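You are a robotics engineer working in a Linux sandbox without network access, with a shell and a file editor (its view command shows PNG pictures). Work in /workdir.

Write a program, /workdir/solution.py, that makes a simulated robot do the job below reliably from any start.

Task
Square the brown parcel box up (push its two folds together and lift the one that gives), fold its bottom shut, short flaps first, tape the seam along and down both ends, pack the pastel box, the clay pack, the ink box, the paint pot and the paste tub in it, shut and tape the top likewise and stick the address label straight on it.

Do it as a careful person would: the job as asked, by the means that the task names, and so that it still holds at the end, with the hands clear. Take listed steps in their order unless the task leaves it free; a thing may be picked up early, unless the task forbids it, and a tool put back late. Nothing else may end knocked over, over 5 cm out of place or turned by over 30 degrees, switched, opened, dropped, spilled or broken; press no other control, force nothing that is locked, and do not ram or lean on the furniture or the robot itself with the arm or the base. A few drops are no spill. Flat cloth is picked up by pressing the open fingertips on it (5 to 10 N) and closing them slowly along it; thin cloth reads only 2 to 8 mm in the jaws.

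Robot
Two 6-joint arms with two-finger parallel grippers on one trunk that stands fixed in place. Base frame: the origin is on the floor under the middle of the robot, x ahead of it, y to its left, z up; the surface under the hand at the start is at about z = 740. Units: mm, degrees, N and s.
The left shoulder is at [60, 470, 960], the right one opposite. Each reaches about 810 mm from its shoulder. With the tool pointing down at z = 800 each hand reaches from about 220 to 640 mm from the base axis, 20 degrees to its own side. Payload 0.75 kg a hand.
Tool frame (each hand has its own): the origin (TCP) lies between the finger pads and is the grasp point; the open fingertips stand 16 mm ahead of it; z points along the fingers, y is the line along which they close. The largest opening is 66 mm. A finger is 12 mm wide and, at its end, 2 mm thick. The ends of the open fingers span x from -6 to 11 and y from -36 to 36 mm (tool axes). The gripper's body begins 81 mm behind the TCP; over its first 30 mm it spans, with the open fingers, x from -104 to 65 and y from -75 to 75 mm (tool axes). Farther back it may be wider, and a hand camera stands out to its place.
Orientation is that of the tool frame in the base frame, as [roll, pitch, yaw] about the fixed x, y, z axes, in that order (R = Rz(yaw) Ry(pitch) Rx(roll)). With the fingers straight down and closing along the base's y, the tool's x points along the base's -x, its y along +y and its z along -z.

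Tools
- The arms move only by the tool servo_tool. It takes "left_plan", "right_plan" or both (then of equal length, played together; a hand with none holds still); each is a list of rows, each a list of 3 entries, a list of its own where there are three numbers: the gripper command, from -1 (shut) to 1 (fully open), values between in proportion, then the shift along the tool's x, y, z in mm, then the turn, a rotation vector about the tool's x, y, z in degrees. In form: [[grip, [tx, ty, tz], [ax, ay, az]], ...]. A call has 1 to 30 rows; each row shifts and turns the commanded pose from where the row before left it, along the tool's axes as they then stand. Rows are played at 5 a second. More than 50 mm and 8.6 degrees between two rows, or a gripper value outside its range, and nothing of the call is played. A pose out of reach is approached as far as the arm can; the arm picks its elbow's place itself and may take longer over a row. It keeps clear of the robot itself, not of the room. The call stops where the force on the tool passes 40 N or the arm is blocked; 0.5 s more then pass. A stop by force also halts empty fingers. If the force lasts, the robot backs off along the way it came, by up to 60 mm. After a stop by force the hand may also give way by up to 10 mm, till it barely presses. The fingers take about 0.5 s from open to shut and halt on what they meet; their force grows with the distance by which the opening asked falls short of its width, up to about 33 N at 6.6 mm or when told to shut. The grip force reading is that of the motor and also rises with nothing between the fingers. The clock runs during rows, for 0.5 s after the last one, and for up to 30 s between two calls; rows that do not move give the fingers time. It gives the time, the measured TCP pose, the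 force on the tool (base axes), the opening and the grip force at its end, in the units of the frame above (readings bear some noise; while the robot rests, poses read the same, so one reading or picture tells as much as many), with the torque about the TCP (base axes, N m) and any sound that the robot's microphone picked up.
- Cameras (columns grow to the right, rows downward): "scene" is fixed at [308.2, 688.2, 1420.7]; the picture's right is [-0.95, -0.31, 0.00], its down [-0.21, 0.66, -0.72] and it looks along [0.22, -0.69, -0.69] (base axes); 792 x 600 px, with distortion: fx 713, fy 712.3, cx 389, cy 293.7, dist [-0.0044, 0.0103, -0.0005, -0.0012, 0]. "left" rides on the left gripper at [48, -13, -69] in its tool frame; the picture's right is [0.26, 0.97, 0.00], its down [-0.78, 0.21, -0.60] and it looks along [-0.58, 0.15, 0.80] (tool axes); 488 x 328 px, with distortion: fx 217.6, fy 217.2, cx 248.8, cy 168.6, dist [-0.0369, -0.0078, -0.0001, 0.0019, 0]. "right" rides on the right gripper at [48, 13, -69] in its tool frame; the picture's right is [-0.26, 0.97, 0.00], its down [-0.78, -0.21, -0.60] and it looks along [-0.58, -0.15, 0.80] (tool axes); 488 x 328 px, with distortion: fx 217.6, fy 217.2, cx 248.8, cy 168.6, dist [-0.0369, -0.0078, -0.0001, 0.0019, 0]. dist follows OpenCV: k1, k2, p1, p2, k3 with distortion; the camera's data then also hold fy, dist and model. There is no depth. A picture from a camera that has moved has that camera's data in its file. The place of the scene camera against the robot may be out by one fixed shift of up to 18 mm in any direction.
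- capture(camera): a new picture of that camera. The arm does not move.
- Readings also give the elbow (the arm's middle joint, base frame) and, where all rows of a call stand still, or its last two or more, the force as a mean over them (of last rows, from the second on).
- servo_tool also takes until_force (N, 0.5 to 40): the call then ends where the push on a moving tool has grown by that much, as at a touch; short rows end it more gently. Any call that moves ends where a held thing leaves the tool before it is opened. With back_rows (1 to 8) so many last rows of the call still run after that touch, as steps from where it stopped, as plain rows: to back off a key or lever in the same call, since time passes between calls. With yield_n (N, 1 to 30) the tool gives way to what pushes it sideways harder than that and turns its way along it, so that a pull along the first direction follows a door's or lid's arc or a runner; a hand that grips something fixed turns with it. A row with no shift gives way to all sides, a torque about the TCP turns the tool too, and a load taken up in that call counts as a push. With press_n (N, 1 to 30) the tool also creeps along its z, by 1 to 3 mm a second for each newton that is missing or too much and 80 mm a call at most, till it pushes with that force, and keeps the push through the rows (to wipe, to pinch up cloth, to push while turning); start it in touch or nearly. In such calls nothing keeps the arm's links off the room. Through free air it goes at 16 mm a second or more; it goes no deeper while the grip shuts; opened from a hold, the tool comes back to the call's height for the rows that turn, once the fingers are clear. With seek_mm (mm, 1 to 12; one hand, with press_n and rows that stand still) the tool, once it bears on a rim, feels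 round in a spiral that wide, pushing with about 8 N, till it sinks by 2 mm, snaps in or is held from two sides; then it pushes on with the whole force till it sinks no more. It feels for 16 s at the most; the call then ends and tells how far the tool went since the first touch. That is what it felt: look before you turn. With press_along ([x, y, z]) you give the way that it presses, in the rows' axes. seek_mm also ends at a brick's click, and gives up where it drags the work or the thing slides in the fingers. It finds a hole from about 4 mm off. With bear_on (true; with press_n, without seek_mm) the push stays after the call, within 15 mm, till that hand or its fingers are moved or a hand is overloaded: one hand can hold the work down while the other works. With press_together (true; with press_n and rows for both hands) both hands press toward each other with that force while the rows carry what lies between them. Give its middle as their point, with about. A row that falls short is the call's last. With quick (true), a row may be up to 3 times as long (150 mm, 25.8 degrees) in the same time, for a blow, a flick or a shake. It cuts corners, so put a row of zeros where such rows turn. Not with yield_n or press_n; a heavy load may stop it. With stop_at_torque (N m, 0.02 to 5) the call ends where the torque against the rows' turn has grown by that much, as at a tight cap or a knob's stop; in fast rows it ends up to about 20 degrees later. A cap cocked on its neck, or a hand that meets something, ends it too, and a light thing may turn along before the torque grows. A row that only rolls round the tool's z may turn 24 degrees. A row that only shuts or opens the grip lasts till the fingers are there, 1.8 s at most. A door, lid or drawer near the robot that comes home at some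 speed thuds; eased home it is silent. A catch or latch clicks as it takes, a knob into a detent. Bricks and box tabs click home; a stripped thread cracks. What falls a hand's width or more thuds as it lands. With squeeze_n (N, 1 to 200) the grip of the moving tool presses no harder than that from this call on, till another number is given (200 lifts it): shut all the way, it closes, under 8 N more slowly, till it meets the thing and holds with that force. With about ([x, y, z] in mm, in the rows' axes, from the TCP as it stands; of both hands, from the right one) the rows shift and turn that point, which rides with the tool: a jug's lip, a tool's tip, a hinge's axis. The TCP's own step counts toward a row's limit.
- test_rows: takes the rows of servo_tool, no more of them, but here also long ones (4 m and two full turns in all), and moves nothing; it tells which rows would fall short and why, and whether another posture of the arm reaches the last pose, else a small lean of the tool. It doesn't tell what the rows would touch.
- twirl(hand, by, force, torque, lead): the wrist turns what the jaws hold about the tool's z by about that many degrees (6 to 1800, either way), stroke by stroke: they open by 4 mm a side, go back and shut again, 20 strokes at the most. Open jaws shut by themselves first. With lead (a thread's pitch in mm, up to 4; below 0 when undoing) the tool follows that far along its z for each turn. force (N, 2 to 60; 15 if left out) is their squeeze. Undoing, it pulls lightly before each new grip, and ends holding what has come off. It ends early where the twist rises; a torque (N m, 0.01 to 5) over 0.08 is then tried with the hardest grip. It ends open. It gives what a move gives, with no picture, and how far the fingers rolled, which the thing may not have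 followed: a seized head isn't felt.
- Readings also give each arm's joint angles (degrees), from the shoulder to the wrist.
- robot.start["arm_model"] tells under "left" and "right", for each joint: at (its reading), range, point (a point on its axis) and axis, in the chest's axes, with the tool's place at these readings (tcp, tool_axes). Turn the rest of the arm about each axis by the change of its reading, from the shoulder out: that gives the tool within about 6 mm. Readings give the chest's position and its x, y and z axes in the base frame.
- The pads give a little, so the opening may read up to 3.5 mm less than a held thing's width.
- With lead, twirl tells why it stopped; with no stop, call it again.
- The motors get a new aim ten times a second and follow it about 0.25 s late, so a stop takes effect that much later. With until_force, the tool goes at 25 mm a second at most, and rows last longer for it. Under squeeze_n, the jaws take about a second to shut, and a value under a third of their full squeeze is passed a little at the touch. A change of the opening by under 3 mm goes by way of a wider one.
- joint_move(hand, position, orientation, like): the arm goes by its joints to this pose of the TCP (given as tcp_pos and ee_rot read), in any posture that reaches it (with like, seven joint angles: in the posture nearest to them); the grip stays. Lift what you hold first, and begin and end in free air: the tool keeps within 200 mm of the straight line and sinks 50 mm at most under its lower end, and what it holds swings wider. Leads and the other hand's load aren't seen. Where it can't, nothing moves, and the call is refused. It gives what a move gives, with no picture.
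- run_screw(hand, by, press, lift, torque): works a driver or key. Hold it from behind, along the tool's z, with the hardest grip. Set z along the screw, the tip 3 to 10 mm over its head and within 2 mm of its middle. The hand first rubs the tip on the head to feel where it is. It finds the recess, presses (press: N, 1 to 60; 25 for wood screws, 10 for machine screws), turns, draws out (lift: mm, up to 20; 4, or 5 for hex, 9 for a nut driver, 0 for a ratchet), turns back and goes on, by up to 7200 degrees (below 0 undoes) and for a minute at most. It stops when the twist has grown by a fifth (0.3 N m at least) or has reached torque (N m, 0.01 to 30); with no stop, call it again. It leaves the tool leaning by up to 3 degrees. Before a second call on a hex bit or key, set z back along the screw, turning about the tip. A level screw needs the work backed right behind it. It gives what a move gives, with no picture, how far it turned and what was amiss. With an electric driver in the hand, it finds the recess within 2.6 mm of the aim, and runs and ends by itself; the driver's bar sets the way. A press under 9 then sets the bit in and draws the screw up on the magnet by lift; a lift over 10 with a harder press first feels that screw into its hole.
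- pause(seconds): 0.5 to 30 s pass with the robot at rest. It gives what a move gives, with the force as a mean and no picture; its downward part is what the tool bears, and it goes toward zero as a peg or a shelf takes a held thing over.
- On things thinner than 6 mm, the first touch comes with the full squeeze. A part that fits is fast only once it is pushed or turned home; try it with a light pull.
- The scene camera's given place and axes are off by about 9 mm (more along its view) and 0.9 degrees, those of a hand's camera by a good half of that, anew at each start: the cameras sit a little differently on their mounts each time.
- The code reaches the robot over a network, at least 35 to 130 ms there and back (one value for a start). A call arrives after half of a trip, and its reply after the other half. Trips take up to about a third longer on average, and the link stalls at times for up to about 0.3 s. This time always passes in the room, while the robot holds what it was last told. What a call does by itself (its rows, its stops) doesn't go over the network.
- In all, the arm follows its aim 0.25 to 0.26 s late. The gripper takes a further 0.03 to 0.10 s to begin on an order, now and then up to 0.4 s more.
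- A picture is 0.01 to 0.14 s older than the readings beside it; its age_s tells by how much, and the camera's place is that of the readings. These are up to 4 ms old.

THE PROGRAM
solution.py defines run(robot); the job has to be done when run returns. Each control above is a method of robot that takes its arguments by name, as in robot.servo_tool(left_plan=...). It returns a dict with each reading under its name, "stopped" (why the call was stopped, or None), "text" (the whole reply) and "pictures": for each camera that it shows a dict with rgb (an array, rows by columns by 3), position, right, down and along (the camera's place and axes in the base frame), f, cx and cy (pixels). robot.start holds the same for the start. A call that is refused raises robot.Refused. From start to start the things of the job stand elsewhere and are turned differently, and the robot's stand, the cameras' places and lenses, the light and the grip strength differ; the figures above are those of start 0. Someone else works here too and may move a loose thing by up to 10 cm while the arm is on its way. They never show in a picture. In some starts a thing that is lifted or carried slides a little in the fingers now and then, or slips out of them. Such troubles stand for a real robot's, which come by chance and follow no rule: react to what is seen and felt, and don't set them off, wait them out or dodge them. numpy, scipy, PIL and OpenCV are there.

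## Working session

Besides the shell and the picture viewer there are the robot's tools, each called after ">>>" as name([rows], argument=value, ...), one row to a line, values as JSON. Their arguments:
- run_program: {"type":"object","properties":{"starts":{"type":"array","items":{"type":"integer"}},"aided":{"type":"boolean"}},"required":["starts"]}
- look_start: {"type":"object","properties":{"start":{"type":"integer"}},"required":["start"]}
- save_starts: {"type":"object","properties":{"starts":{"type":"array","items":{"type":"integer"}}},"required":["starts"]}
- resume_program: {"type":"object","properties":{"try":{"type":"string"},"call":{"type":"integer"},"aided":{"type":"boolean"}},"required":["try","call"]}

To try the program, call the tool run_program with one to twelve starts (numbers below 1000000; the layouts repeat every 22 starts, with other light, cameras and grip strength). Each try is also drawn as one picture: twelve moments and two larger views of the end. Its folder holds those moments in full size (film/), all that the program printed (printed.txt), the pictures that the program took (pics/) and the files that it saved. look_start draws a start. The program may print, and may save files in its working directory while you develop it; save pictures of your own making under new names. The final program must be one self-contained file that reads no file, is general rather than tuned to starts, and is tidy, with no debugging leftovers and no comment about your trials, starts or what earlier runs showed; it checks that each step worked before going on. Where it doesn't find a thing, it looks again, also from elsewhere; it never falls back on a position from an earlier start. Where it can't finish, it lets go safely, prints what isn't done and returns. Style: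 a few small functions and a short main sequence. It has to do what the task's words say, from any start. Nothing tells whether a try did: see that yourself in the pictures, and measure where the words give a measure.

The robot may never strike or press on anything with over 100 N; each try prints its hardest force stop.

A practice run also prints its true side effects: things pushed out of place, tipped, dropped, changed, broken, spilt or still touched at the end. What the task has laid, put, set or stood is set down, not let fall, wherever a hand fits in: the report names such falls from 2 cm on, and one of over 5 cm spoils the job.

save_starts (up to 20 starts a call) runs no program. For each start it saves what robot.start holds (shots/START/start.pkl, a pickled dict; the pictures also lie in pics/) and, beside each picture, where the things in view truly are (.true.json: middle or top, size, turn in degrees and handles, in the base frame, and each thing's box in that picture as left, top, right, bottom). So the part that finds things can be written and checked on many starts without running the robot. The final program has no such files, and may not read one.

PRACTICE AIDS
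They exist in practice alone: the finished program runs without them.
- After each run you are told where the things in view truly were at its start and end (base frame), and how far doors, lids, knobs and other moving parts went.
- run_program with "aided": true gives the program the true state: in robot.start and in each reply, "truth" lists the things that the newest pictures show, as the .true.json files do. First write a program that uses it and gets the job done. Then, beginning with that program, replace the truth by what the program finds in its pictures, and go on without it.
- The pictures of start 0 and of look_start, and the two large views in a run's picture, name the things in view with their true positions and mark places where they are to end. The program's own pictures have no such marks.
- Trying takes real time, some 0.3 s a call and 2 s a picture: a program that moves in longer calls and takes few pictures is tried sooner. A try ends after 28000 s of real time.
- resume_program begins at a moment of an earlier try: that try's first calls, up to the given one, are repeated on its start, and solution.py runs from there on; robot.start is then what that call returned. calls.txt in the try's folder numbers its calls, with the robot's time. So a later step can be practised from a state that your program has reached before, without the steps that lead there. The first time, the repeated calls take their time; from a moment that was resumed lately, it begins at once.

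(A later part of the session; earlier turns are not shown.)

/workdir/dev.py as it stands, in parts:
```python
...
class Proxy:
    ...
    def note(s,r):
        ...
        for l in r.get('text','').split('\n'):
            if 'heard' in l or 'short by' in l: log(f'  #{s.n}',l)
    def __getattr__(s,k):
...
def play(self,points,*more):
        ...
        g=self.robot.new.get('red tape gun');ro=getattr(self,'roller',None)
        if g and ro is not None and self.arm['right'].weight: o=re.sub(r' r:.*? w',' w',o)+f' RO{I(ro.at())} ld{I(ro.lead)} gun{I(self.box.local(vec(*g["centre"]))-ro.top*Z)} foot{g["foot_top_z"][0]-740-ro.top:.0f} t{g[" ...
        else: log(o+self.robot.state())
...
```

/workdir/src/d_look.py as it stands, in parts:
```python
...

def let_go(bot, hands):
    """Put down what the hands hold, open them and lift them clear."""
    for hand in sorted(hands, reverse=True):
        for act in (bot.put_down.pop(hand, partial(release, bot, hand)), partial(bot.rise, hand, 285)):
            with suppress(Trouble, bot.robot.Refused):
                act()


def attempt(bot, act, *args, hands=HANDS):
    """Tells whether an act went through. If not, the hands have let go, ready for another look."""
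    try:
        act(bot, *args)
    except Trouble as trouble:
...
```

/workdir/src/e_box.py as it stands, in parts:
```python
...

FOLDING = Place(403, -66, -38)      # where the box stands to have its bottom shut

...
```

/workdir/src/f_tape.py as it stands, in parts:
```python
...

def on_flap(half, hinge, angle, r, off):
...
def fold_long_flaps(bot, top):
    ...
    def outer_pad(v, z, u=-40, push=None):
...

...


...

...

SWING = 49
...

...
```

```bash
cd /workdir; python3 - <<'E'
from e import *
sub('e','FOLDING = Place(403, -66, -38)','FOLDING = Place(395, -88, -35.5)')
sub('g','Place(408, -22, -32)','Place(405, -66, -32)')
cut('g','def look_inside','def pack(bot)','''def check_contents(bot):
    """Look into the box: bare card must not show at any good's spot."""
    def tints(points):
        return np.diff(view.colours([bot.box(*point) for point in points]))
    view = look(bot, bot.box(0, 0, 30), left=(-25, 25, 320, -65))[0]
    card = np.nanmedian(tints((u, v, 6) for u in range(-110, 111, 20) for v in range(-80, 81, 20)), axis=0)
    for good in GOODS:
        top = tints((*np.add(good.spot, (u, v)), 6 + good.size[2]) for u in (-15, 0, 15) for v in (-15, 0, 15))
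        bot.note(good.name, np.sort(np.linalg.norm(top - card, axis=1)) * 100)
        if (np.linalg.norm(top - card, axis=1) < .25).all():
            raise Trouble(f"I do not see the {good.name} in the box")


''')
sub('g','    look_inside(bot)\n','    check_contents(bot)\n')
# taping
sub('f','SWING = 49\n','')
sub('f','self.sits(SWING, -12, 0)','self.sits(49, 0, 0)')
sub('f','ROLLER = vec(206, -29, 12) ','ROLLER = vec(194, -29, 10.5)')
sub('t12.py','ro.sits(sw,-12,0)','ro.sits(sw,0,0)')
cut('f','def lay_gun_aside','def hold_of_gun','''def lay_gun_aside(bot, roller):
    """Lift the roller clear of the box and put the gun back."""
    u, _, z = roller.at()
    u, roller.lead = u + 40 * np.sign(u) * (z < 5), NONE
    bot.move(step=15, right=[roller.to(u, z + 10, 26 * (u < -100)), roller.to(u, 45, 5, v=-30)])
    bot.move(right=roller.to(0, 70, 0, v=-150))
    return_gun(bot)


''')
sub('f','''    handle = gun_handle(bot.gun)
    bot.go(right=To(handle(12,''','''    handle, bot.put_down["right"] = gun_handle(bot.gun), partial(return_gun, bot)
    bot.go(right=To(handle(12,''')
sub('f','bot.put_down.pop("right", None)','del bot.put_down["right"]')
cut('f','def up_the_far_end','def tape_shows','''def up_the_far_end(bot, roller):
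    """Stick the tape's end low on the far wall, which tells where the box ends, and roll up over the edge."""
    roller.roll(140, -46, -6, step=15)
    roller.roll(125, -46, -6)
    roller.roll(116, -46, -6, left=To(push=2 * bot.box.u - 12 * Z))
    roller.lead, bot.heard = roller.lead - 4 * Y, ""
    for z in (-46, -46, -34, -22, -12):
        roller.roll(92, z, -6, -3.5 * X, step=4)
    if "rip" not in bot.heard:
        raise Trouble("the tape does not catch on the box")
    bot.box, bot.heard = Place(*bot.box(roller.at()[0] - 107, 0, 0)[:2], bot.box.yaw), ""
    roller.roll(107, -3, -6, -3.5 * X, step=4)
    bot.move(step=4, right=[roller.to(103, 0, -6), roller.to(98, 24, -6)])
    roller.lead = vec(0, 2, 0)
    bot.move(step=4, right=[roller.to(94, 11, -6), roller.to(87, 10, -5, -3 * Z)], left=To(push=-12 * Z))


def on_the_flaps(roller, u, lean):
    """Roll on along the seam. Gives the roller's height."""
    roller.roll(u, 9, lean, -7 * Z)
    at = roller.at()
    if at[2] < -3 or at[0] > u + 35:
        raise Trouble("the roller does not run on the flaps")
    return at[2]


def along_the_seam(bot, roller):
    """Roll along the seam and off the near edge, the left hand stepping aside half way. Gives the roller's height."""
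    box, top = bot.box, roller.top
    roller.lead = vec(0, 4, 0)
    for u, lean in ((80, -3), (62, 1), (42, 3)):
        on_the_flaps(roller, u, lean)
    aside = box.lean(-10, 40, -100)
    bot.move(left=[To(box(-60, 0, top + 54), push=NONE), tip(box(-30, 50, top + 39), aside, 0)])
    bot.move(step=10, left=[tip(box(-30, 48, top + 8), aside), tip(box(-30, 48, top + 3), aside, push=-10 * Z)])
    level = np.median([on_the_flaps(roller, u, 8) for u in (10, -20, -50, -78, -98)])
    bot.move(step=4, right=[roller.to(-112, level, 10, -6 * Z), roller.to(-126, level - 4, 12, -2 * Z)])
    return level


def down_the_near_end(bot, roller, level):
    """Lean the gun back, so that its blade is clear, and roll down the near wall."""
    roller.lead = NONE
    bot.move(step=5, swing=4, right=[roller.to(-134, level - 8, 16), roller.to(-135, level - 16, 60)])
    for _ in range(2):
        roller.roll(-135, level - 26, 67)
    roller.roll(-124, level - 26, 67, left=To(push=-10 * Z - 2 * bot.box.u))
    for z in (32, 30, 42, 54):
        roller.roll(-105, level - z, 67, 3.5 * X, step=4)


def cut_off(bot, roller, level):
    """Tip the blade into the tape and take the gun away; tells whether the tape snapped."""
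    bot.heard = ""
    for lean in (57, 50, 44, 38, 32, 26):
        roller.roll(-102, level - 52, lean, 3 * X)
        if "snap" in bot.heard and lean < 50:
            break
    roller.lead = NONE
    bot.move(step=8, right=[roller.to(-148, level - 48, lean), roller.to(-175, -25, 26)], left=To(push=-10 * Z))
    bot.move(right=[roller.to(-180, 45, 5, v=-30), roller.to(0, 70, 0, v=-150)],
             left=[To(bot.box(-30, 70, roller.top + 40), push=NONE), To(vec(330, 280, 1000))])
    return "snap" in bot.heard


def run_tape(bot, top):
    """One strip up the far end, along the seam and down the near end."""
    roller = Roller(bot, top)
    bot.go(right=roller.to(160, 66, -2, v=-60))
    bot.put_down["right"] = partial(lay_gun_aside, bot, roller)
    for _ in range(2):
        roller.roll(140, 24, 0, step=30)
        hold_of_gun(bot, roller)
    up_the_far_end(bot, roller)
    level = along_the_seam(bot, roller)
    torn = "snap" in bot.heard
    down_the_near_end(bot, roller, level)
    cut = cut_off(bot, roller, level)
    return_gun(bot)
    if torn or not cut:
        raise Trouble("the tape did not sound like one piece")


''')
cut('f','def hold_seam','','''def hold_seam(bot, top):
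    """Put the left fingers back astride the seam."""
    box, R = bot.box, bot.box.lean(-25, 0, 0)
    bot.go(left=tip(box(-50, 0, top + 90), R, OPEN))
    bot.move(step=10, left=[tip(box(-40, 0, top + 5), R), tip(box(-40, 0, top - 6), R, ASTRIDE, -10 * Z)])


def tape_seam(bot, top, model):
    """Tape the seam that the left hand holds shut, and go over it again if need be."""
    for tries_left in (3, 2, 1, 0):
        if not any(attempt(bot, take_gun, hands=["right"]) for _ in range(4)):
            raise Trouble("I cannot get hold of the tape gun")
        went_well = attempt(bot, run_tape, top, hands=["right"])
        if bot.aim("left").grip == ASTRIDE:
            continue
        if not went_well:
            let_go(bot, ["left"])
        find_box(bot, model, top)
        if (went_well or not tries_left) and tape_shows(bot, top):
            return
        if tries_left:
            hold_seam(bot, top)
    raise Trouble("the tape does not stick from end to end")


def fold_flaps(bot, top):
    fold_short_flaps(bot, top)
    fold_long_flaps(bot, top)
    find_seam(bot, top)


def fold_shut(bot, top):
    for _ in range(2):
        if attempt(bot, fold_flaps, top):
            return
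        find_box(bot, walls(top), top)
    raise Trouble("the flaps do not fold shut")


def fold_bottom(bot):
    """fold the bottom shut"""
    fold_flaps(bot, BOTTOM)


def tape_bottom(bot):
    """tape the bottom"""
    tape_seam(bot, BOTTOM, UPTURNED_BOX)


def fold_top(bot):
    """fold the top shut"""
    fold_flaps(bot, TOP)


def tape_top(bot):
    """tape the top"""
    tape_seam(bot, TOP, PARCEL)
''')
cut('f','def fold_shut','def fold_bottom','')
sub('f','left, .5, push)','left, ASTRIDE, push)')
sub('f','def on_flap(','ASTRIDE = .5    # the opening at which the left fingers hold both long flaps\n\n\ndef on_flap(')
sub('f','[bot.box.pose], (8, 8, 3))','[bot.box.pose], (8, 8, 3))')
sub('f','''    bot.box = Place(*found)


# ---------------------------------------------------------------- taping''','''    seen = Place(*found)
    bot.box = Place(*seen(.7 * (seen.local(bot.box.origin)[0] - 3), 0, 0)[:2], seen.yaw)


# ---------------------------------------------------------------- taping''')
sub('f','''"""The left camera looks along the seam that its fingers hold shut."""''','''"""The left camera looks along the seam that its fingers hold shut; lengthwise that view counts for little."""''')
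cut('d','def let_go','def attempt','''def let_go(bot, hands):
    """Put down what the hands hold, open them and lift them clear."""
    for hand in sorted(hands, reverse=True):
        for _ in range(4):
            with suppress(Trouble, bot.robot.Refused):
                bot.put_down.get(hand, partial(release, bot, hand))()
                bot.put_down.pop(hand, None)
                bot.rise(hand, 285)
                break


''')
sub('d','''        let_go(bot, hands)
        return False''','''        let_go(bot, hands)
        if bot.put_down:
            raise
        return False''')
sub('dry.py',"    for k in('up_the_far_end','cut_off')","    B.View.colours=lambda s,p:np.full((len(p),3),np.nan);r0=Dry.reply;Dry.reply=lambda s:dict(r0(s),text='heard: rip')\n    for k in('cut_off',)")
sub('dev.py',"if 'heard' in l or 'short by' in l: log","if ('heard' in l or 'short by' in l) and LOG[0]: log")
sub('dev.py',"""o=re.sub(r' r:.*? w',' w',o)+""","""o=re.sub(r' r:.*? F',' F',o)+""")
E
cat > t13.py <<'E'
from t3 import *
B.Worker.note=lambda s,*a:print(a[0][:5],I(np.nan_to_num(a[1],nan=-1))[[0,4,7,8]],end=' ')
for run in sys.argv[1:]:
    L=open(f'runs/{run}/log.txt').read();m=re.search(r'== to_shutting #(\d+)',L)
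    if not m: continue
    d,a,v=load(f'runs/{run}/ov/{int(m[1]):03d}.pkl');a.box=d['box'];B.look=lambda *a,**k:[v];G=B.GOODS
    B.GOODS=G+(G[1]._replace(name='empty',spot=(-20,-65),size=(0,0,20)),)
    try: B.check_contents(a)
    except B.Trouble as e: print(e)
    B.GOODS=G
E
python3 t13.py $(ls runs | grep ^091); NOMALLOC=1 python3 dry.py 14 1 20 8
```

```text
paste [32 39 41 42] clay  [22 48 72 78] ink b [ 6 23 30 47] paint [13 56 71 73] paste [20 35 59 -1] empty [ 1 16 36 41] paste [31 36 40 43] clay  [ 7 55 79 80] ink b [ 8 27 48 97] paint [ 3 31 69 69] paste [28 44 -1 -1] empty [ 2 17 39 41] paste [23 37 38 42] clay  [ 2 67 77 81] ink b [13 24 55 95] paint [ 4 34 68 72] paste [21 52 -1 -1] empty [ 1 14 21 41] paste [32 39 46 57] clay  [ 8 54 73 77] ink b [11 27 34 79] paint [ 1 18 63 65] paste [27 43 67 -1] empty [ 3 20 28 56] paste [26 41 52 60] clay  [ 13  48  78 124] ink b [ 9 25 50 97] paint [ 1 40 67 70] paste [23 35 -1 -1] empty [ 1 20 33 58] paste [28 39 41 41] clay  [10 49 75 76] ink b [  5  28  58 107] paint [ 3 57 62 64] paste [ 7 35 -1 -1] empty [ 0 19 33 39] paste [ 3 39 43 48] clay  [ 2 62 70 77] ink b [ 9 26 31 49] paint [ 1 43 69 71] paste [23 50 -1 -1] empty [ 2 21 41 48] -- 14
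 WARN unclasp:2 {'left reach': (-3 4)}
 WARN clasp:2 {'left reach': (0 26)}
DONE 7s
sim s 785.8
-- 1
EXC RecursionError('maximum recursion depth exceeded') ['survey:873' 'go:330' 'move:283' 'play:78' 'play:291' 'call:41' 'servo_tool:59' '<lambda>:18' '<lambda>:18' '<lambda>:18' '<lambda>:18' '<lambda>:18' '<lambda>:18' '<lambda>:18' '<lambda>:18' '<lambda>:18' '<lambda>:18' '<lambda>:18' '<lambda>:18' '<lambda>:18' '<lambda>:18' '<lambda>:18' '<lambda>:18' '<lambda>:18' '<lambda>:18' '<lambda>:18' '<lambda>:18' '<lambda>:18' '<lambda>:18' '<lambda>:18' '<lambda>:18' '<lambda>:18' '<lambda>:18' '<lambda>:18' '<lambda>:18' '<lambda>:18' '<lambda>:18' '<lambda>:18' '<lambda>:18' '<lambda>:18' '<lambda>:18' '<lambda>:18' '<lambda>:18' '<lambda>:18' '<lambda>:18' '<lambda>:18' '<lambda>:18' '<lambda>:18' '<lambda>:18' '<lambda>:18' '<lambda>:18' '<lambda>:18' '<lambda>:18' '<lambda>:18' '<lambda>:18' '<lambda>:18' '<lambda>:18' '<lambda>:18' '<lambda>:18' '<lambda>:18' '<lambda>:18' '<lambda>:18' '<lambda>:18' '<lambda>:18' '<lambda>:18' '<lambda>:18' '<lambda>:18' '<lambda>:18' '<lambda>:18' '<lambda>:18' '<lambda>:18' '<lambda>:18' '<lambda>:18' '<lambda>:18' '<lambda>:18' '<lambda>:18' '<lambda>:18' '<lambda>:18' '<lambda>:18' '<lambda>:18' '<lambda>:18' '<lambda>:18' '<lambda>:18' '<lambda>:18' '<lambda>:18' '<lambda>:18' '<lambda>:18' '<lambda>:18' '<lambda>:18' '<lambda>:18' '<lambda>:18' '<lambda>:18' '<lambda>:18' '<lambda>:18' '<lambda>:18' '<lambda>:18' '<lambda>:18' '<lambda>:18' '<lambda>:18' '<lambda>:18' '<lambda>:18' '<lambda>:18' '<lambda>:18' '<lambda>:18' '<lambda>:18' '<lambda>:18' '<lambda>:18' '<lambda>:18' '<lambda>:18' '<lambda>:18' '<lambda>:18' '<lambda>:18' '<lambda>:18' '<lambda>:18' '<lambda>:18' '<lambda>:18' '<lambda>:18' '<lambda>:18' '<lambda>:18'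 '<lambda>:18' '<lambda>:18' '<lambda>:18' '<lambda>:18' '<lambda>:18' '<lambda>:18' '<lambda>:18' '<lambda>:18' '<lambda>:18' '<lambda>:18' '<lambda>:18' '<lambda>:18' '<lambda>:18' '<lambda>:18' '<lambda>:18' '<lambda>:18' '<lambda>:18' '<lambda>:18' '<lambda>:18' '<lambda>:18' '<lambda>:18' '<lambda>:18' '<lambda>:18' '<lambda>:18' '<lambda>:18' '<lambda>:18' '<lambda>:18' '<lambda>:18' '<lambda>:18' '<lambda>:18' '<lambda>:18' '<lambda>:18' '<lambda>:18' '<lambda>:18' '<lambda>:18' '<lambda>:18' '<lambda>:18' '<lambda>:18' '<lambda>:18' '<lambda>:18' '<lambda>:18' '<lambda>:18' '<lambda>:18' '<lambda>:18' '<lambda>:18' '<lambda>:18' '<lambda>:18' '<lambda>:18' '<lambda>:18' '<lambda>:18' '<lambda>:18' '<lambda>:18' '<lambda>:18' '<lambda>:18' '<lambda>:18' '<lambda>:18' '<lambda>:18' '<lambda>:18' '<lambda>:18' '<lambda>:18' '<lambda>:18' '<lambda>:18' '<lambda>:18' '<lambda>:18' '<lambda>:18' '<lambda>:18' '<lambda>:18' '<lambda>:18' '<lambda>:18' '<lambda>:18' '<lambda>:18' '<lambda>:18' '<lambda>:18' '<lambda>:18' '<lambda>:18' '<lambda>:18' '<lambda>:18' '<lambda>:18' '<lambda>:18' '<lambda>:18' '<lambda>:18' '<lambda>:18' '<lambda>:18' '<lambda>:18' '<lambda>:18' '<lambda>:18' '<lambda>:18' '<lambda>:18' '<lambda>:18' '<lambda>:18' '<lambda>:18' '<lambda>:18' '<lambda>:18' '<lambda>:18' '<lambda>:18' '<lambda>:18' '<lambda>:18' '<lambda>:18' '<lambda>:18' '<lambda>:18' '<lambda>:18' '<lambda>:18' '<lambda>:18' '<lambda>:18' '<lambda>:18' '<lambda>:18' '<lambda>:18' '<lambda>:18' '<lambda>:18' '<lambda>:18' '<lambda>:18' '<lambda>:18' '<lambda>:18' '<lambda>:18' '<lambda>:18' '<lambda>:18' '<lambda>:18' '<lambda>:18' '<lambda>:18' '<lambda>:18' '<lambda>:18' '<lambda>:18' '<lambda>:18' '<lambda>:18' '<lambda>:18' '<lambda>:18' '<lambda>:18' '<lambda>:18' '<lambda>:18'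 '<lambda>:18' '<lambda>:18' '<lambda>:18' '<lambda>:18' '<lambda>:18' '<lambda>:18' '<lambda>:18' '<lambda>:18' '<lambda>:18' '<lambda>:18' '<lambda>:18' '<lambda>:18' '<lambda>:18' '<lambda>:18' '<lambda>:18' '<lambda>:18' '<lambda>:18' '<lambda>:18' '<lambda>:18' '<lambda>:18' '<lambda>:18' '<lambda>:18' '<lambda>:18' '<lambda>:18' '<lambda>:18' '<lambda>:18' '<lambda>:18' '<lambda>:18' '<lambda>:18' '<lambda>:18' '<lambda>:18' '<lambda>:18' '<lambda>:18' '<lambda>:18' '<lambda>:18' '<lambda>:18' '<lambda>:18' '<lambda>:18' '<lambda>:18' '<lambda>:18' '<lambda>:18' '<lambda>:18' '<lambda>:18' '<lambda>:18' '<lambda>:18' '<lambda>:18' '<lambda>:18' '<lambda>:18' '<lambda>:18' '<lambda>:18' '<lambda>:18' '<lambda>:18' '<lambda>:18' '<lambda>:18' '<lambda>:18' '<lambda>:18' '<lambda>:18' '<lambda>:18' '<lambda>:18' '<lambda>:18' '<lambda>:18' '<lambda>:18' '<lambda>:18' '<lambda>:18' '<lambda>:18' '<lambda>:18' '<lambda>:18' '<lambda>:18' '<lambda>:18' '<lambda>:18' '<lambda>:18' '<lambda>:18' '<lambda>:18' '<lambda>:18' '<lambda>:18' '<lambda>:18' '<lambda>:18' '<lambda>:18' '<lambda>:18' '<lambda>:18' '<lambda>:18' '<lambda>:18' '<lambda>:18' '<lambda>:18' '<lambda>:18' '<lambda>:18' '<lambda>:18' '<lambda>:18' '<lambda>:18' '<lambda>:18' '<lambda>:18' '<lambda>:18' '<lambda>:18' '<lambda>:18' '<lambda>:18' '<lambda>:18' '<lambda>:18' '<lambda>:18' '<lambda>:18' '<lambda>:18' '<lambda>:18' '<lambda>:18' '<lambda>:18' '<lambda>:18' '<lambda>:18' '<lambda>:18' '<lambda>:18' '<lambda>:18' '<lambda>:18' '<lambda>:18' '<lambda>:18' '<lambda>:18' '<lambda>:18' '<lambda>:18' '<lambda>:18' '<lambda>:18' '<lambda>:18' '<lambda>:18' '<lambda>:18' '<lambda>:18' '<lambda>:18' '<lambda>:18' '<lambda>:18' '<lambda>:18' '<lambda>:18' '<lambda>:18' '<lambda>:18' '<lambda>:18' '<lambda>:18'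 '<lambda>:18' '<lambda>:18' '<lambda>:18' '<lambda>:18' '<lambda>:18' '<lambda>:18' '<lambda>:18' '<lambda>:18' '<lambda>:18' '<lambda>:18' '<lambda>:18' '<lambda>:18' '<lambda>:18' '<lambda>:18' '<lambda>:18' '<lambda>:18' '<lambda>:18' '<lambda>:18' '<lambda>:18' '<lambda>:18' '<lambda>:18' '<lambda>:18' '<lambda>:18' '<lambda>:18' '<lambda>:18' '<lambda>:18' '<lambda>:18' '<lambda>:18' '<lambda>:18' '<lambda>:18' '<lambda>:18' '<lambda>:18' '<lambda>:18' '<lambda>:18' '<lambda>:18' '<lambda>:18' '<lambda>:18' '<lambda>:18' '<lambda>:18' '<lambda>:18' '<lambda>:18' '<lambda>:18' '<lambda>:18' '<lambda>:18' '<lambda>:18' '<lambda>:18' '<lambda>:18' '<lambda>:18' '<lambda>:18' '<lambda>:18' '<lambda>:18' '<lambda>:18' '<lambda>:18' '<lambda>:18' '<lambda>:18' '<lambda>:18' '<lambda>:18' '<lambda>:18' '<lambda>:18' '<lambda>:18' '<lambda>:18' '<lambda>:18' '<lambda>:18' '<lambda>:18' '<lambda>:18' '<lambda>:18' '<lambda>:18' '<lambda>:18' '<lambda>:18' '<lambda>:18' '<lambda>:18' '<lambda>:18' '<lambda>:18' '<lambda>:18' '<lambda>:18' '<lambda>:18' '<lambda>:18' '<lambda>:18' '<lambda>:18' '<lambda>:18' '<lambda>:18' '<lambda>:18' '<lambda>:18' '<lambda>:18' '<lambda>:18' '<lambda>:18' '<lambda>:18' '<lambda>:18' '<lambda>:18' '<lambda>:18' '<lambda>:18' '<lambda>:18' '<lambda>:18' '<lambda>:18' '<lambda>:18' '<lambda>:18' '<lambda>:18' '<lambda>:18' '<lambda>:18' '<lambda>:18' '<lambda>:18' '<lambda>:18' '<lambda>:18' '<lambda>:18' '<lambda>:18' '<lambda>:18' '<lambda>:18' '<lambda>:18' '<lambda>:18' '<lambda>:18' '<lambda>:18' '<lambda>:18' '<lambda>:18' '<lambda>:18' '<lambda>:18' '<lambda>:18' '<lambda>:18' '<lambda>:18' '<lambda>:18' '<lambda>:18' '<lambda>:18' '<lambda>:18' '<lambda>:18' '<lambda>:18' '<lambda>:18' '<lambda>:18' '<lambda>:18' '<lambda>:18' '<lambda>:18'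 '<lambda>:18' '<lambda>:18' '<lambda>:18' '<lambda>:18' '<lambda>:18' '<lambda>:18' '<lambda>:18' '<lambda>:18' '<lambda>:18' '<lambda>:18' '<lambda>:18' '<lambda>:18' '<lambda>:18' '<lambda>:18' '<lambda>:18' '<lambda>:18' '<lambda>:18' '<lambda>:18' '<lambda>:18' '<lambda>:18' '<lambda>:18' '<lambda>:18' '<lambda>:18' '<lambda>:18' '<lambda>:18' '<lambda>:18' '<lambda>:18' '<lambda>:18' '<lambda>:18' '<lambda>:18' '<lambda>:18' '<lambda>:18' '<lambda>:18' '<lambda>:18' '<lambda>:18' '<lambda>:18' '<lambda>:18' '<lambda>:18' '<lambda>:18' '<lambda>:18' '<lambda>:18' '<lambda>:18' '<lambda>:18' '<lambda>:18' '<lambda>:18' '<lambda>:18' '<lambda>:18' '<lambda>:18' '<lambda>:18' '<lambda>:18' '<lambda>:18' '<lambda>:18' '<lambda>:18' '<lambda>:18' '<lambda>:18' '<lambda>:18' '<lambda>:18' '<lambda>:18' '<lambda>:18' '<lambda>:18' '<lambda>:18' '<lambda>:18' '<lambda>:18' '<lambda>:18' '<lambda>:18' '<lambda>:18' '<lambda>:18' '<lambda>:18' '<lambda>:18' '<lambda>:18' '<lambda>:18' '<lambda>:18' '<lambda>:18' '<lambda>:18' '<lambda>:18' '<lambda>:18' '<lambda>:18' '<lambda>:18' '<lambda>:18' '<lambda>:18' '<lambda>:18' '<lambda>:18' '<lambda>:18' '<lambda>:18' '<lambda>:18' '<lambda>:18' '<lambda>:18' '<lambda>:18' '<lambda>:18' '<lambda>:18' '<lambda>:18' '<lambda>:18' '<lambda>:18' '<lambda>:18' '<lambda>:18' '<lambda>:18' '<lambda>:18' '<lambda>:18' '<lambda>:18' '<lambda>:18' '<lambda>:18' '<lambda>:18' '<lambda>:18' '<lambda>:18' '<lambda>:18' '<lambda>:18' '<lambda>:18' '<lambda>:18' '<lambda>:18' '<lambda>:18' '<lambda>:18' '<lambda>:18' '<lambda>:18' '<lambda>:18' '<lambda>:18' '<lambda>:18' '<lambda>:18' '<lambda>:18' '<lambda>:18' '<lambda>:18' '<lambda>:18' '<lambda>:18' '<lambda>:18' '<lambda>:18' '<lambda>:18' '<lambda>:18' '<lambda>:18' '<lambda>:18' '<lambda>:18'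 '<lambda>:18' '<lambda>:18' '<lambda>:18' '<lambda>:18' '<lambda>:18' '<lambda>:18' '<lambda>:18' '<lambda>:18' '<lambda>:18' '<lambda>:18' '<lambda>:18' '<lambda>:18' '<lambda>:18' '<lambda>:18' '<lambda>:18' '<lambda>:18' '<lambda>:18' '<lambda>:18' '<lambda>:18' '<lambda>:18' '<lambda>:18' '<lambda>:18' '<lambda>:18' '<lambda>:18' '<lambda>:18' '<lambda>:18' '<lambda>:18' '<lambda>:18' '<lambda>:18' '<lambda>:18' '<lambda>:18' '<lambda>:18' '<lambda>:18' '<lambda>:18' '<lambda>:18' '<lambda>:18' '<lambda>:18' '<lambda>:18' '<lambda>:18' '<lambda>:18' '<lambda>:18' '<lambda>:18' '<lambda>:18' '<lambda>:18' '<lambda>:18' '<lambda>:18' '<lambda>:18' '<lambda>:18' '<lambda>:18' '<lambda>:18' '<lambda>:18' '<lambda>:18' '<lambda>:18' '<lambda>:18' '<lambda>:18' '<lambda>:18' '<lambda>:18' '<lambda>:18' '<lambda>:18' '<lambda>:18' '<lambda>:18' '<lambda>:18' '<lambda>:18' '<lambda>:18' '<lambda>:18' '<lambda>:18' '<lambda>:18' '<lambda>:18' '<lambda>:18' '<lambda>:18' '<lambda>:18' '<lambda>:18' '<lambda>:18' '<lambda>:18' '<lambda>:18' '<lambda>:18' '<lambda>:18' '<lambda>:18' '<lambda>:18' '<lambda>:18' '<lambda>:18' '<lambda>:18' '<lambda>:18' '<lambda>:18' '<lambda>:18' '<lambda>:18' '<lambda>:18' '<lambda>:18' '<lambda>:18' '<lambda>:18' '<lambda>:18' '<lambda>:18' '<lambda>:18' '<lambda>:18' '<lambda>:18' '<lambda>:18' '<lambda>:18' '<lambda>:18' '<lambda>:18' '<lambda>:18' '<lambda>:18' '<lambda>:18' '<lambda>:18' '<lambda>:18' '<lambda>:18' '<lambda>:18' '<lambda>:18' '<lambda>:18' '<lambda>:18' '<lambda>:18' '<lambda>:18' '<lambda>:18' '<lambda>:18' '<lambda>:18' '<lambda>:18' '<lambda>:18' '<lambda>:18' '<lambda>:18' '<lambda>:18' '<lambda>:18' '<lambda>:18' '<lambda>:18' '<lambda>:18' '<lambda>:18' '<lambda>:18' '<lambda>:18' '<lambda>:18' '<lambda>:18' '<lambda>:18'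 '<lambda>:18' '<lambda>:18' '<lambda>:18' '<lambda>:18' '<lambda>:18' '<lambda>:18' '<lambda>:18' '<lambda>:18' '<lambda>:18' '<lambda>:18' '<lambda>:18' '<lambda>:18' '<lambda>:18' '<lambda>:18' '<lambda>:18' '<lambda>:18' '<lambda>:18' '<lambda>:18' '<lambda>:18' '<lambda>:18' '<lambda>:18' '<lambda>:18' '<lambda>:18' '<lambda>:18' '<lambda>:18' '<lambda>:18' '<lambda>:18' '<lambda>:18' '<lambda>:18' '<lambda>:18' '<lambda>:18' '<lambda>:18' '<lambda>:18' '<lambda>:18' '<lambda>:18' '<lambda>:18' '<lambda>:18' '<lambda>:18' '<lambda>:18' '<lambda>:18' '<lambda>:18' '<lambda>:18' '<lambda>:18' '<lambda>:18' '<lambda>:18' '<lambda>:18' '<lambda>:18' '<lambda>:18' '<lambda>:18' '<lambda>:18' '<lambda>:18' '<lambda>:18' '<lambda>:18' '<lambda>:18' '<lambda>:18' '<lambda>:18' '<lambda>:18' '<lambda>:18' '<lambda>:18' '<lambda>:18' '<lambda>:18' '<lambda>:18' '<lambda>:18' '<lambda>:18' '<lambda>:18' '<lambda>:18' '<lambda>:18' '<lambda>:18' '<lambda>:18' '<lambda>:18' '<lambda>:18' '<lambda>:18' '<lambda>:18' '<lambda>:18' '<lambda>:18' '<lambda>:18' '<lambda>:18' '<lambda>:18' '<lambda>:18' '<lambda>:18' '<lambda>:18' '<lambda>:18' '<lambda>:18' '<lambda>:18' '<lambda>:18' '<lambda>:18' '<lambda>:18' '<lambda>:18' '<lambda>:18' '<lambda>:18' '<lambda>:18' '<lambda>:18' '<lambda>:18' '<lambda>:18' '<lambda>:18' '<lambda>:18' '<lambda>:18' '<lambda>:18' '<lambda>:18' '<lambda>:18' '<lambda>:18' '<lambda>:18' '<lambda>:18' '<lambda>:18' '<lambda>:18' '<lambda>:18' '<lambda>:18' '<lambda>:18' '<lambda>:18' '<lambda>:18' '<lambda>:18' '<lambda>:18' '<lambda>:18' '<lambda>:18' '<lambda>:18' '<lambda>:18' '<lambda>:18' '<lambda>:18' '<lambda>:18' '<lambda>:18' '<lambda>:18' '<lambda>:18' '<lambda>:18' '<lambda>:18' '<lambda>:18' '<lambda>:18' '<lambda>:18' '<lambda>:18' '<lambda>:18'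 '<lambda>:18' '<lambda>:18' '<lambda>:18' '<lambda>:18' '<lambda>:18' '<lambda>:18' '<lambda>:18' '<lambda>:18' '<lambda>:18' '<lambda>:18' '<lambda>:18' '<lambda>:18' '<lambda>:18' '<lambda>:18' '<lambda>:18' '<lambda>:18' '<lambda>:18' '<lambda>:18' '<lambda>:18' '<lambda>:18' '<lambda>:18' '<lambda>:18' '<lambda>:18' '<lambda>:18' '<lambda>:18' '<lambda>:18' '<lambda>:18' '<lambda>:18' '<lambda>:18' '<lambda>:18' '<lambda>:18' '<lambda>:18' '<lambda>:18' '<lambda>:18' '<lambda>:18' '<lambda>:18' '<lambda>:18' '<lambda>:18' '<lambda>:18' '<lambda>:18' '<lambda>:18' '<lambda>:18' '<lambda>:18' '<lambda>:18' '<lambda>:18' '<lambda>:18' '<lambda>:18' '<lambda>:18' '<lambda>:18' '<lambda>:18' '<lambda>:18' '<lambda>:18' '<lambda>:18' '<lambda>:18' '<lambda>:18' '<lambda>:18' '<lambda>:18' '<lambda>:18' '<lambda>:18' '<lambda>:18' '<lambda>:18' '<lambda>:18' '<lambda>:18' '<lambda>:18' '<lambda>:18' '<lambda>:18' '<lambda>:18' '<lambda>:18' '<lambda>:18' '<lambda>:18' '<lambda>:18' '<lambda>:18' '<lambda>:18' '<lambda>:18' '<lambda>:18' '<lambda>:18' '<lambda>:18' '<lambda>:18' '<lambda>:18' '<lambda>:18' '<lambda>:18' '<lambda>:18' '<lambda>:18' '<lambda>:18' '<lambda>:18' '<lambda>:18' '<lambda>:18' '<lambda>:18' '<lambda>:18' '<lambda>:18' '<lambda>:18' '<lambda>:18' '<lambda>:18' '<lambda>:18' '<lambda>:18' '<lambda>:18' '<lambda>:18' '<lambda>:18' '<lambda>:18' '<lambda>:18' '<lambda>:18' '<lambda>:18' '<lambda>:18' '<lambda>:18' '<lambda>:18']
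sim s 2.3
-- 20
EXC RecursionError('maximum recursion depth exceeded') ['survey:873' 'go:330' 'move:283' 'play:78' 'play:291' 'call:41' 'servo_tool:59' '<lambda>:18' '<lambda>:18' '<lambda>:18' '<lambda>:18' '<lambda>:18' '<lambda>:18' '<lambda>:18' '<lambda>:18' '<lambda>:18' '<lambda>:18' '<lambda>:18' '<lambda>:18' '<lambda>:18' '<lambda>:18' '<lambda>:18' '<lambda>:18' '<lambda>:18' '<lambda>:18' '<lambda>:18' '<lambda>:18' '<lambda>:18' '<lambda>:18' '<lambda>:18' '<lambda>:18' '<lambda>:18' '<lambda>:18' '<lambda>:18' '<lambda>:18' '<lambda>:18' '<lambda>:18' '<lambda>:18' '<lambda>:18' '<lambda>:18' '<lambda>:18' '<lambda>:18' '<lambda>:18' '<lambda>:18' '<lambda>:18' '<lambda>:18' '<lambda>:18' '<lambda>:18' '<lambda>:18' '<lambda>:18' '<lambda>:18' '<lambda>:18' '<lambda>:18' '<lambda>:18' '<lambda>:18' '<lambda>:18' '<lambda>:18' '<lambda>:18' '<lambda>:18' '<lambda>:18' '<lambda>:18' '<lambda>:18' '<lambda>:18' '<lambda>:18' '<lambda>:18' '<lambda>:18' '<lambda>:18' '<lambda>:18' '<lambda>:18' '<lambda>:18' '<lambda>:18' '<lambda>:18' '<lambda>:18' '<lambda>:18' '<lambda>:18' '<lambda>:18' '<lambda>:18' '<lambda>:18' '<lambda>:18' '<lambda>:18' '<lambda>:18' '<lambda>:18' '<lambda>:18' '<lambda>:18' '<lambda>:18' '<lambda>:18' '<lambda>:18' '<lambda>:18' '<lambda>:18' '<lambda>:18' '<lambda>:18' '<lambda>:18' '<lambda>:18' '<lambda>:18' '<lambda>:18' '<lambda>:18' '<lambda>:18' '<lambda>:18' '<lambda>:18' '<lambda>:18' '<lambda>:18' '<lambda>:18' '<lambda>:18' '<lambda>:18' '<lambda>:18' '<lambda>:18' '<lambda>:18' '<lambda>:18' '<lambda>:18' '<lambda>:18' '<lambda>:18' '<lambda>:18' '<lambda>:18' '<lambda>:18' '<lambda>:18' '<lambda>:18' '<lambda>:18' '<lambda>:18' '<lambda>:18' '<lambda>:18' '<lambda>:18' '<lambda>:18' '<lambda>:18' '<lambda>:18' '<lambda>:18'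 '<lambda>:18' '<lambda>:18' '<lambda>:18' '<lambda>:18' '<lambda>:18' '<lambda>:18' '<lambda>:18' '<lambda>:18' '<lambda>:18' '<lambda>:18' '<lambda>:18' '<lambda>:18' '<lambda>:18' '<lambda>:18' '<lambda>:18' '<lambda>:18' '<lambda>:18' '<lambda>:18' '<lambda>:18' '<lambda>:18' '<lambda>:18' '<lambda>:18' '<lambda>:18' '<lambda>:18' '<lambda>:18' '<lambda>:18' '<lambda>:18' '<lambda>:18' '<lambda>:18' '<lambda>:18' '<lambda>:18' '<lambda>:18' '<lambda>:18' '<lambda>:18' '<lambda>:18' '<lambda>:18' '<lambda>:18' '<lambda>:18' '<lambda>:18' '<lambda>:18' '<lambda>:18' '<lambda>:18' '<lambda>:18' '<lambda>:18' '<lambda>:18' '<lambda>:18' '<lambda>:18' '<lambda>:18' '<lambda>:18' '<lambda>:18' '<lambda>:18' '<lambda>:18' '<lambda>:18' '<lambda>:18' '<lambda>:18' '<lambda>:18' '<lambda>:18' '<lambda>:18' '<lambda>:18' '<lambda>:18' '<lambda>:18' '<lambda>:18' '<lambda>:18' '<lambda>:18' '<lambda>:18' '<lambda>:18' '<lambda>:18' '<lambda>:18' '<lambda>:18' '<lambda>:18' '<lambda>:18' '<lambda>:18' '<lambda>:18' '<lambda>:18' '<lambda>:18' '<lambda>:18' '<lambda>:18' '<lambda>:18' '<lambda>:18' '<lambda>:18' '<lambda>:18' '<lambda>:18' '<lambda>:18' '<lambda>:18' '<lambda>:18' '<lambda>:18' '<lambda>:18' '<lambda>:18' '<lambda>:18' '<lambda>:18' '<lambda>:18' '<lambda>:18' '<lambda>:18' '<lambda>:18' '<lambda>:18' '<lambda>:18' '<lambda>:18' '<lambda>:18' '<lambda>:18' '<lambda>:18' '<lambda>:18' '<lambda>:18' '<lambda>:18' '<lambda>:18' '<lambda>:18' '<lambda>:18' '<lambda>:18' '<lambda>:18' '<lambda>:18' '<lambda>:18' '<lambda>:18' '<lambda>:18' '<lambda>:18' '<lambda>:18' '<lambda>:18' '<lambda>:18' '<lambda>:18' '<lambda>:18' '<lambda>:18' '<lambda>:18' '<lambda>:18' '<lambda>:18' '<lambda>:18' '<lambda>:18' '<lambda>:18' '<lambda>:18' '<lambda>:18' '<lambda>:18' '<lambda>:18'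 '<lambda>:18' '<lambda>:18' '<lambda>:18' '<lambda>:18' '<lambda>:18' '<lambda>:18' '<lambda>:18' '<lambda>:18' '<lambda>:18' '<lambda>:18' '<lambda>:18' '<lambda>:18' '<lambda>:18' '<lambda>:18' '<lambda>:18' '<lambda>:18' '<lambda>:18' '<lambda>:18' '<lambda>:18' '<lambda>:18' '<lambda>:18' '<lambda>:18' '<lambda>:18' '<lambda>:18' '<lambda>:18' '<lambda>:18' '<lambda>:18' '<lambda>:18' '<lambda>:18' '<lambda>:18' '<lambda>:18' '<lambda>:18' '<lambda>:18' '<lambda>:18' '<lambda>:18' '<lambda>:18' '<lambda>:18' '<lambda>:18' '<lambda>:18' '<lambda>:18' '<lambda>:18' '<lambda>:18' '<lambda>:18' '<lambda>:18' '<lambda>:18' '<lambda>:18' '<lambda>:18' '<lambda>:18' '<lambda>:18' '<lambda>:18' '<lambda>:18' '<lambda>:18' '<lambda>:18' '<lambda>:18' '<lambda>:18' '<lambda>:18' '<lambda>:18' '<lambda>:18' '<lambda>:18' '<lambda>:18' '<lambda>:18' '<lambda>:18' '<lambda>:18' '<lambda>:18' '<lambda>:18' '<lambda>:18' '<lambda>:18' '<lambda>:18' '<lambda>:18' '<lambda>:18' '<lambda>:18' '<lambda>:18' '<lambda>:18' '<lambda>:18' '<lambda>:18' '<lambda>:18' '<lambda>:18' '<lambda>:18' '<lambda>:18' '<lambda>:18' '<lambda>:18' '<lambda>:18' '<lambda>:18' '<lambda>:18' '<lambda>:18' '<lambda>:18' '<lambda>:18' '<lambda>:18' '<lambda>:18' '<lambda>:18' '<lambda>:18' '<lambda>:18' '<lambda>:18' '<lambda>:18' '<lambda>:18' '<lambda>:18' '<lambda>:18' '<lambda>:18' '<lambda>:18' '<lambda>:18' '<lambda>:18' '<lambda>:18' '<lambda>:18' '<lambda>:18' '<lambda>:18' '<lambda>:18' '<lambda>:18' '<lambda>:18' '<lambda>:18' '<lambda>:18' '<lambda>:18' '<lambda>:18' '<lambda>:18' '<lambda>:18' '<lambda>:18' '<lambda>:18' '<lambda>:18' '<lambda>:18' '<lambda>:18' '<lambda>:18' '<lambda>:18' '<lambda>:18' '<lambda>:18' '<lambda>:18' '<lambda>:18' '<lambda>:18' '<lambda>:18' '<lambda>:18' '<lambda>:18'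 '<lambda>:18' '<lambda>:18' '<lambda>:18' '<lambda>:18' '<lambda>:18' '<lambda>:18' '<lambda>:18' '<lambda>:18' '<lambda>:18' '<lambda>:18' '<lambda>:18' '<lambda>:18' '<lambda>:18' '<lambda>:18' '<lambda>:18' '<lambda>:18' '<lambda>:18' '<lambda>:18' '<lambda>:18' '<lambda>:18' '<lambda>:18' '<lambda>:18' '<lambda>:18' '<lambda>:18' '<lambda>:18' '<lambda>:18' '<lambda>:18' '<lambda>:18' '<lambda>:18' '<lambda>:18' '<lambda>:18' '<lambda>:18' '<lambda>:18' '<lambda>:18' '<lambda>:18' '<lambda>:18' '<lambda>:18' '<lambda>:18' '<lambda>:18' '<lambda>:18' '<lambda>:18' '<lambda>:18' '<lambda>:18' '<lambda>:18' '<lambda>:18' '<lambda>:18' '<lambda>:18' '<lambda>:18' '<lambda>:18' '<lambda>:18' '<lambda>:18' '<lambda>:18' '<lambda>:18' '<lambda>:18' '<lambda>:18' '<lambda>:18' '<lambda>:18' '<lambda>:18' '<lambda>:18' '<lambda>:18' '<lambda>:18' '<lambda>:18' '<lambda>:18' '<lambda>:18' '<lambda>:18' '<lambda>:18' '<lambda>:18' '<lambda>:18' '<lambda>:18' '<lambda>:18' '<lambda>:18' '<lambda>:18' '<lambda>:18' '<lambda>:18' '<lambda>:18' '<lambda>:18' '<lambda>:18' '<lambda>:18' '<lambda>:18' '<lambda>:18' '<lambda>:18' '<lambda>:18' '<lambda>:18' '<lambda>:18' '<lambda>:18' '<lambda>:18' '<lambda>:18' '<lambda>:18' '<lambda>:18' '<lambda>:18' '<lambda>:18' '<lambda>:18' '<lambda>:18' '<lambda>:18' '<lambda>:18' '<lambda>:18' '<lambda>:18' '<lambda>:18' '<lambda>:18' '<lambda>:18' '<lambda>:18' '<lambda>:18' '<lambda>:18' '<lambda>:18' '<lambda>:18' '<lambda>:18' '<lambda>:18' '<lambda>:18' '<lambda>:18' '<lambda>:18' '<lambda>:18' '<lambda>:18' '<lambda>:18' '<lambda>:18' '<lambda>:18' '<lambda>:18' '<lambda>:18' '<lambda>:18' '<lambda>:18' '<lambda>:18' '<lambda>:18' '<lambda>:18' '<lambda>:18' '<lambda>:18' '<lambda>:18' '<lambda>:18' '<lambda>:18' '<lambda>:18' '<lambda>:18'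 '<lambda>:18' '<lambda>:18' '<lambda>:18' '<lambda>:18' '<lambda>:18' '<lambda>:18' '<lambda>:18' '<lambda>:18' '<lambda>:18' '<lambda>:18' '<lambda>:18' '<lambda>:18' '<lambda>:18' '<lambda>:18' '<lambda>:18' '<lambda>:18' '<lambda>:18' '<lambda>:18' '<lambda>:18' '<lambda>:18' '<lambda>:18' '<lambda>:18' '<lambda>:18' '<lambda>:18' '<lambda>:18' '<lambda>:18' '<lambda>:18' '<lambda>:18' '<lambda>:18' '<lambda>:18' '<lambda>:18' '<lambda>:18' '<lambda>:18' '<lambda>:18' '<lambda>:18' '<lambda>:18' '<lambda>:18' '<lambda>:18' '<lambda>:18' '<lambda>:18' '<lambda>:18' '<lambda>:18' '<lambda>:18' '<lambda>:18' '<lambda>:18' '<lambda>:18' '<lambda>:18' '<lambda>:18' '<lambda>:18' '<lambda>:18' '<lambda>:18' '<lambda>:18' '<lambda>:18' '<lambda>:18' '<lambda>:18' '<lambda>:18' '<lambda>:18' '<lambda>:18' '<lambda>:18' '<lambda>:18' '<lambda>:18' '<lambda>:18' '<lambda>:18' '<lambda>:18' '<lambda>:18' '<lambda>:18' '<lambda>:18' '<lambda>:18' '<lambda>:18' '<lambda>:18' '<lambda>:18' '<lambda>:18' '<lambda>:18' '<lambda>:18' '<lambda>:18' '<lambda>:18' '<lambda>:18' '<lambda>:18' '<lambda>:18' '<lambda>:18' '<lambda>:18' '<lambda>:18' '<lambda>:18' '<lambda>:18' '<lambda>:18' '<lambda>:18' '<lambda>:18' '<lambda>:18' '<lambda>:18' '<lambda>:18' '<lambda>:18' '<lambda>:18' '<lambda>:18' '<lambda>:18' '<lambda>:18' '<lambda>:18' '<lambda>:18' '<lambda>:18' '<lambda>:18' '<lambda>:18' '<lambda>:18' '<lambda>:18' '<lambda>:18' '<lambda>:18' '<lambda>:18' '<lambda>:18' '<lambda>:18' '<lambda>:18' '<lambda>:18' '<lambda>:18' '<lambda>:18' '<lambda>:18' '<lambda>:18' '<lambda>:18' '<lambda>:18' '<lambda>:18' '<lambda>:18' '<lambda>:18' '<lambda>:18' '<lambda>:18' '<lambda>:18' '<lambda>:18' '<lambda>:18' '<lambda>:18' '<lambda>:18' '<lambda>:18' '<lambda>:18' '<lambda>:18' '<lambda>:18'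 '<lambda>:18' '<lambda>:18' '<lambda>:18' '<lambda>:18' '<lambda>:18' '<lambda>:18' '<lambda>:18' '<lambda>:18' '<lambda>:18' '<lambda>:18' '<lambda>:18' '<lambda>:18' '<lambda>:18' '<lambda>:18' '<lambda>:18' '<lambda>:18' '<lambda>:18' '<lambda>:18' '<lambda>:18' '<lambda>:18' '<lambda>:18' '<lambda>:18' '<lambda>:18' '<lambda>:18' '<lambda>:18' '<lambda>:18' '<lambda>:18' '<lambda>:18' '<lambda>:18' '<lambda>:18' '<lambda>:18' '<lambda>:18' '<lambda>:18' '<lambda>:18' '<lambda>:18' '<lambda>:18' '<lambda>:18' '<lambda>:18' '<lambda>:18' '<lambda>:18' '<lambda>:18' '<lambda>:18' '<lambda>:18' '<lambda>:18' '<lambda>:18' '<lambda>:18' '<lambda>:18' '<lambda>:18' '<lambda>:18' '<lambda>:18' '<lambda>:18' '<lambda>:18' '<lambda>:18' '<lambda>:18' '<lambda>:18' '<lambda>:18' '<lambda>:18' '<lambda>:18' '<lambda>:18' '<lambda>:18' '<lambda>:18' '<lambda>:18' '<lambda>:18' '<lambda>:18' '<lambda>:18' '<lambda>:18' '<lambda>:18' '<lambda>:18' '<lambda>:18' '<lambda>:18' '<lambda>:18' '<lambda>:18' '<lambda>:18' '<lambda>:18' '<lambda>:18' '<lambda>:18' '<lambda>:18' '<lambda>:18' '<lambda>:18' '<lambda>:18' '<lambda>:18' '<lambda>:18' '<lambda>:18' '<lambda>:18' '<lambda>:18' '<lambda>:18' '<lambda>:18' '<lambda>:18' '<lambda>:18' '<lambda>:18' '<lambda>:18' '<lambda>:18' '<lambda>:18' '<lambda>:18' '<lambda>:18' '<lambda>:18' '<lambda>:18' '<lambda>:18' '<lambda>:18' '<lambda>:18' '<lambda>:18' '<lambda>:18' '<lambda>:18' '<lambda>:18' '<lambda>:18' '<lambda>:18' '<lambda>:18' '<lambda>:18' '<lambda>:18' '<lambda>:18' '<lambda>:18' '<lambda>:18' '<lambda>:18' '<lambda>:18' '<lambda>:18' '<lambda>:18' '<lambda>:18' '<lambda>:18' '<lambda>:18' '<lambda>:18' '<lambda>:18' '<lambda>:18' '<lambda>:18' '<lambda>:18' '<lambda>:18' '<lambda>:18' '<lambda>:18' '<lambda>:18' '<lambda>:18'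 '<lambda>:18' '<lambda>:18' '<lambda>:18' '<lambda>:18' '<lambda>:18' '<lambda>:18' '<lambda>:18' '<lambda>:18' '<lambda>:18' '<lambda>:18' '<lambda>:18' '<lambda>:18' '<lambda>:18' '<lambda>:18' '<lambda>:18' '<lambda>:18' '<lambda>:18' '<lambda>:18' '<lambda>:18' '<lambda>:18' '<lambda>:18' '<lambda>:18' '<lambda>:18' '<lambda>:18' '<lambda>:18' '<lambda>:18' '<lambda>:18' '<lambda>:18' '<lambda>:18' '<lambda>:18' '<lambda>:18' '<lambda>:18' '<lambda>:18' '<lambda>:18' '<lambda>:18' '<lambda>:18' '<lambda>:18' '<lambda>:18' '<lambda>:18' '<lambda>:18' '<lambda>:18' '<lambda>:18' '<lambda>:18' '<lambda>:18' '<lambda>:18' '<lambda>:18' '<lambda>:18' '<lambda>:18' '<lambda>:18' '<lambda>:18' '<lambda>:18' '<lambda>:18' '<lambda>:18' '<lambda>:18' '<lambda>:18' '<lambda>:18' '<lambda>:18' '<lambda>:18' '<lambda>:18' '<lambda>:18' '<lambda>:18' '<lambda>:18' '<lambda>:18' '<lambda>:18' '<lambda>:18' '<lambda>:18' '<lambda>:18' '<lambda>:18' '<lambda>:18' '<lambda>:18' '<lambda>:18' '<lambda>:18' '<lambda>:18' '<lambda>:18' '<lambda>:18' '<lambda>:18' '<lambda>:18' '<lambda>:18' '<lambda>:18' '<lambda>:18' '<lambda>:18' '<lambda>:18' '<lambda>:18' '<lambda>:18' '<lambda>:18' '<lambda>:18' '<lambda>:18' '<lambda>:18' '<lambda>:18' '<lambda>:18' '<lambda>:18' '<lambda>:18' '<lambda>:18' '<lambda>:18' '<lambda>:18' '<lambda>:18' '<lambda>:18' '<lambda>:18' '<lambda>:18' '<lambda>:18' '<lambda>:18' '<lambda>:18' '<lambda>:18' '<lambda>:18' '<lambda>:18' '<lambda>:18' '<lambda>:18' '<lambda>:18' '<lambda>:18' '<lambda>:18' '<lambda>:18' '<lambda>:18' '<lambda>:18' '<lambda>:18' '<lambda>:18' '<lambda>:18' '<lambda>:18' '<lambda>:18' '<lambda>:18' '<lambda>:18' '<lambda>:18' '<lambda>:18' '<lambda>:18' '<lambda>:18' '<lambda>:18' '<lambda>:18' '<lambda>:18' '<lambda>:18' '<lambda>:18'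 '<lambda>:18' '<lambda>:18' '<lambda>:18' '<lambda>:18' '<lambda>:18' '<lambda>:18' '<lambda>:18' '<lambda>:18' '<lambda>:18' '<lambda>:18' '<lambda>:18' '<lambda>:18' '<lambda>:18' '<lambda>:18' '<lambda>:18' '<lambda>:18' '<lambda>:18' '<lambda>:18' '<lambda>:18' '<lambda>:18' '<lambda>:18' '<lambda>:18' '<lambda>:18' '<lambda>:18' '<lambda>:18' '<lambda>:18' '<lambda>:18' '<lambda>:18' '<lambda>:18' '<lambda>:18' '<lambda>:18' '<lambda>:18' '<lambda>:18' '<lambda>:18' '<lambda>:18' '<lambda>:18' '<lambda>:18' '<lambda>:18' '<lambda>:18' '<lambda>:18' '<lambda>:18' '<lambda>:18' '<lambda>:18' '<lambda>:18' '<lambda>:18' '<lambda>:18' '<lambda>:18' '<lambda>:18' '<lambda>:18' '<lambda>:18' '<lambda>:18' '<lambda>:18' '<lambda>:18' '<lambda>:18' '<lambda>:18' '<lambda>:18' '<lambda>:18' '<lambda>:18' '<lambda>:18' '<lambda>:18' '<lambda>:18' '<lambda>:18' '<lambda>:18' '<lambda>:18' '<lambda>:18' '<lambda>:18' '<lambda>:18' '<lambda>:18' '<lambda>:18' '<lambda>:18' '<lambda>:18' '<lambda>:18' '<lambda>:18' '<lambda>:18' '<lambda>:18' '<lambda>:18' '<lambda>:18' '<lambda>:18' '<lambda>:18' '<lambda>:18' '<lambda>:18' '<lambda>:18' '<lambda>:18' '<lambda>:18' '<lambda>:18' '<lambda>:18' '<lambda>:18' '<lambda>:18' '<lambda>:18' '<lambda>:18' '<lambda>:18' '<lambda>:18' '<lambda>:18' '<lambda>:18' '<lambda>:18' '<lambda>:18' '<lambda>:18' '<lambda>:18' '<lambda>:18']
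< truncated lines 11-13 >
...' '<lambda>:18' '<lambda>:18' '<lambda>:18' '<lambda>:18' '<lambda>:18' '<lambda>:18' '<lambda>:18' '<lambda>:18' '<lambda>:18' '<lambda>:18' '<lambda>:18' '<lambda>:18' '<lambda>:18' '<lambda>:18' '<lambda>:18' '<lambda>:18' '<lambda>:18' '<lambda>:18' '<lambda>:18' '<lambda>:18' '<lambda>:18' '<lambda>:18' '<lambda>:18' '<lambda>:18' '<lambda>:18' '<lambda>:18' '<lambda>:18' '<lambda>:18' '<lambda>:18' '<lambda>:18' '<lambda>:18' '<lambda>:18' '<lambda>:18' '<lambda>:18' '<lambda>:18' '<lambda>:18' '<lambda>:18' '<lambda>:18' '<lambda>:18' '<lambda>:18' '<lambda>:18' '<lambda>:18' '<lambda>:18' '<lambda>:18' '<lambda>:18' '<lambda>:18' '<lambda>:18' '<lambda>:18' '<lambda>:18' '<lambda>:18' '<lambda>:18' '<lambda>:18' '<lambda>:18' '<lambda>:18' '<lambda>:18' '<lambda>:18' '<lambda>:18' '<lambda>:18' '<lambda>:18' '<lambda>:18' '<lambda>:18' '<lambda>:18' '<lambda>:18' '<lambda>:18' '<lambda>:18' '<lambda>:18' '<lambda>:18' '<lambda>:18' '<lambda>:18' '<lambda>:18' '<lambda>:18']
sim s 2.3
```

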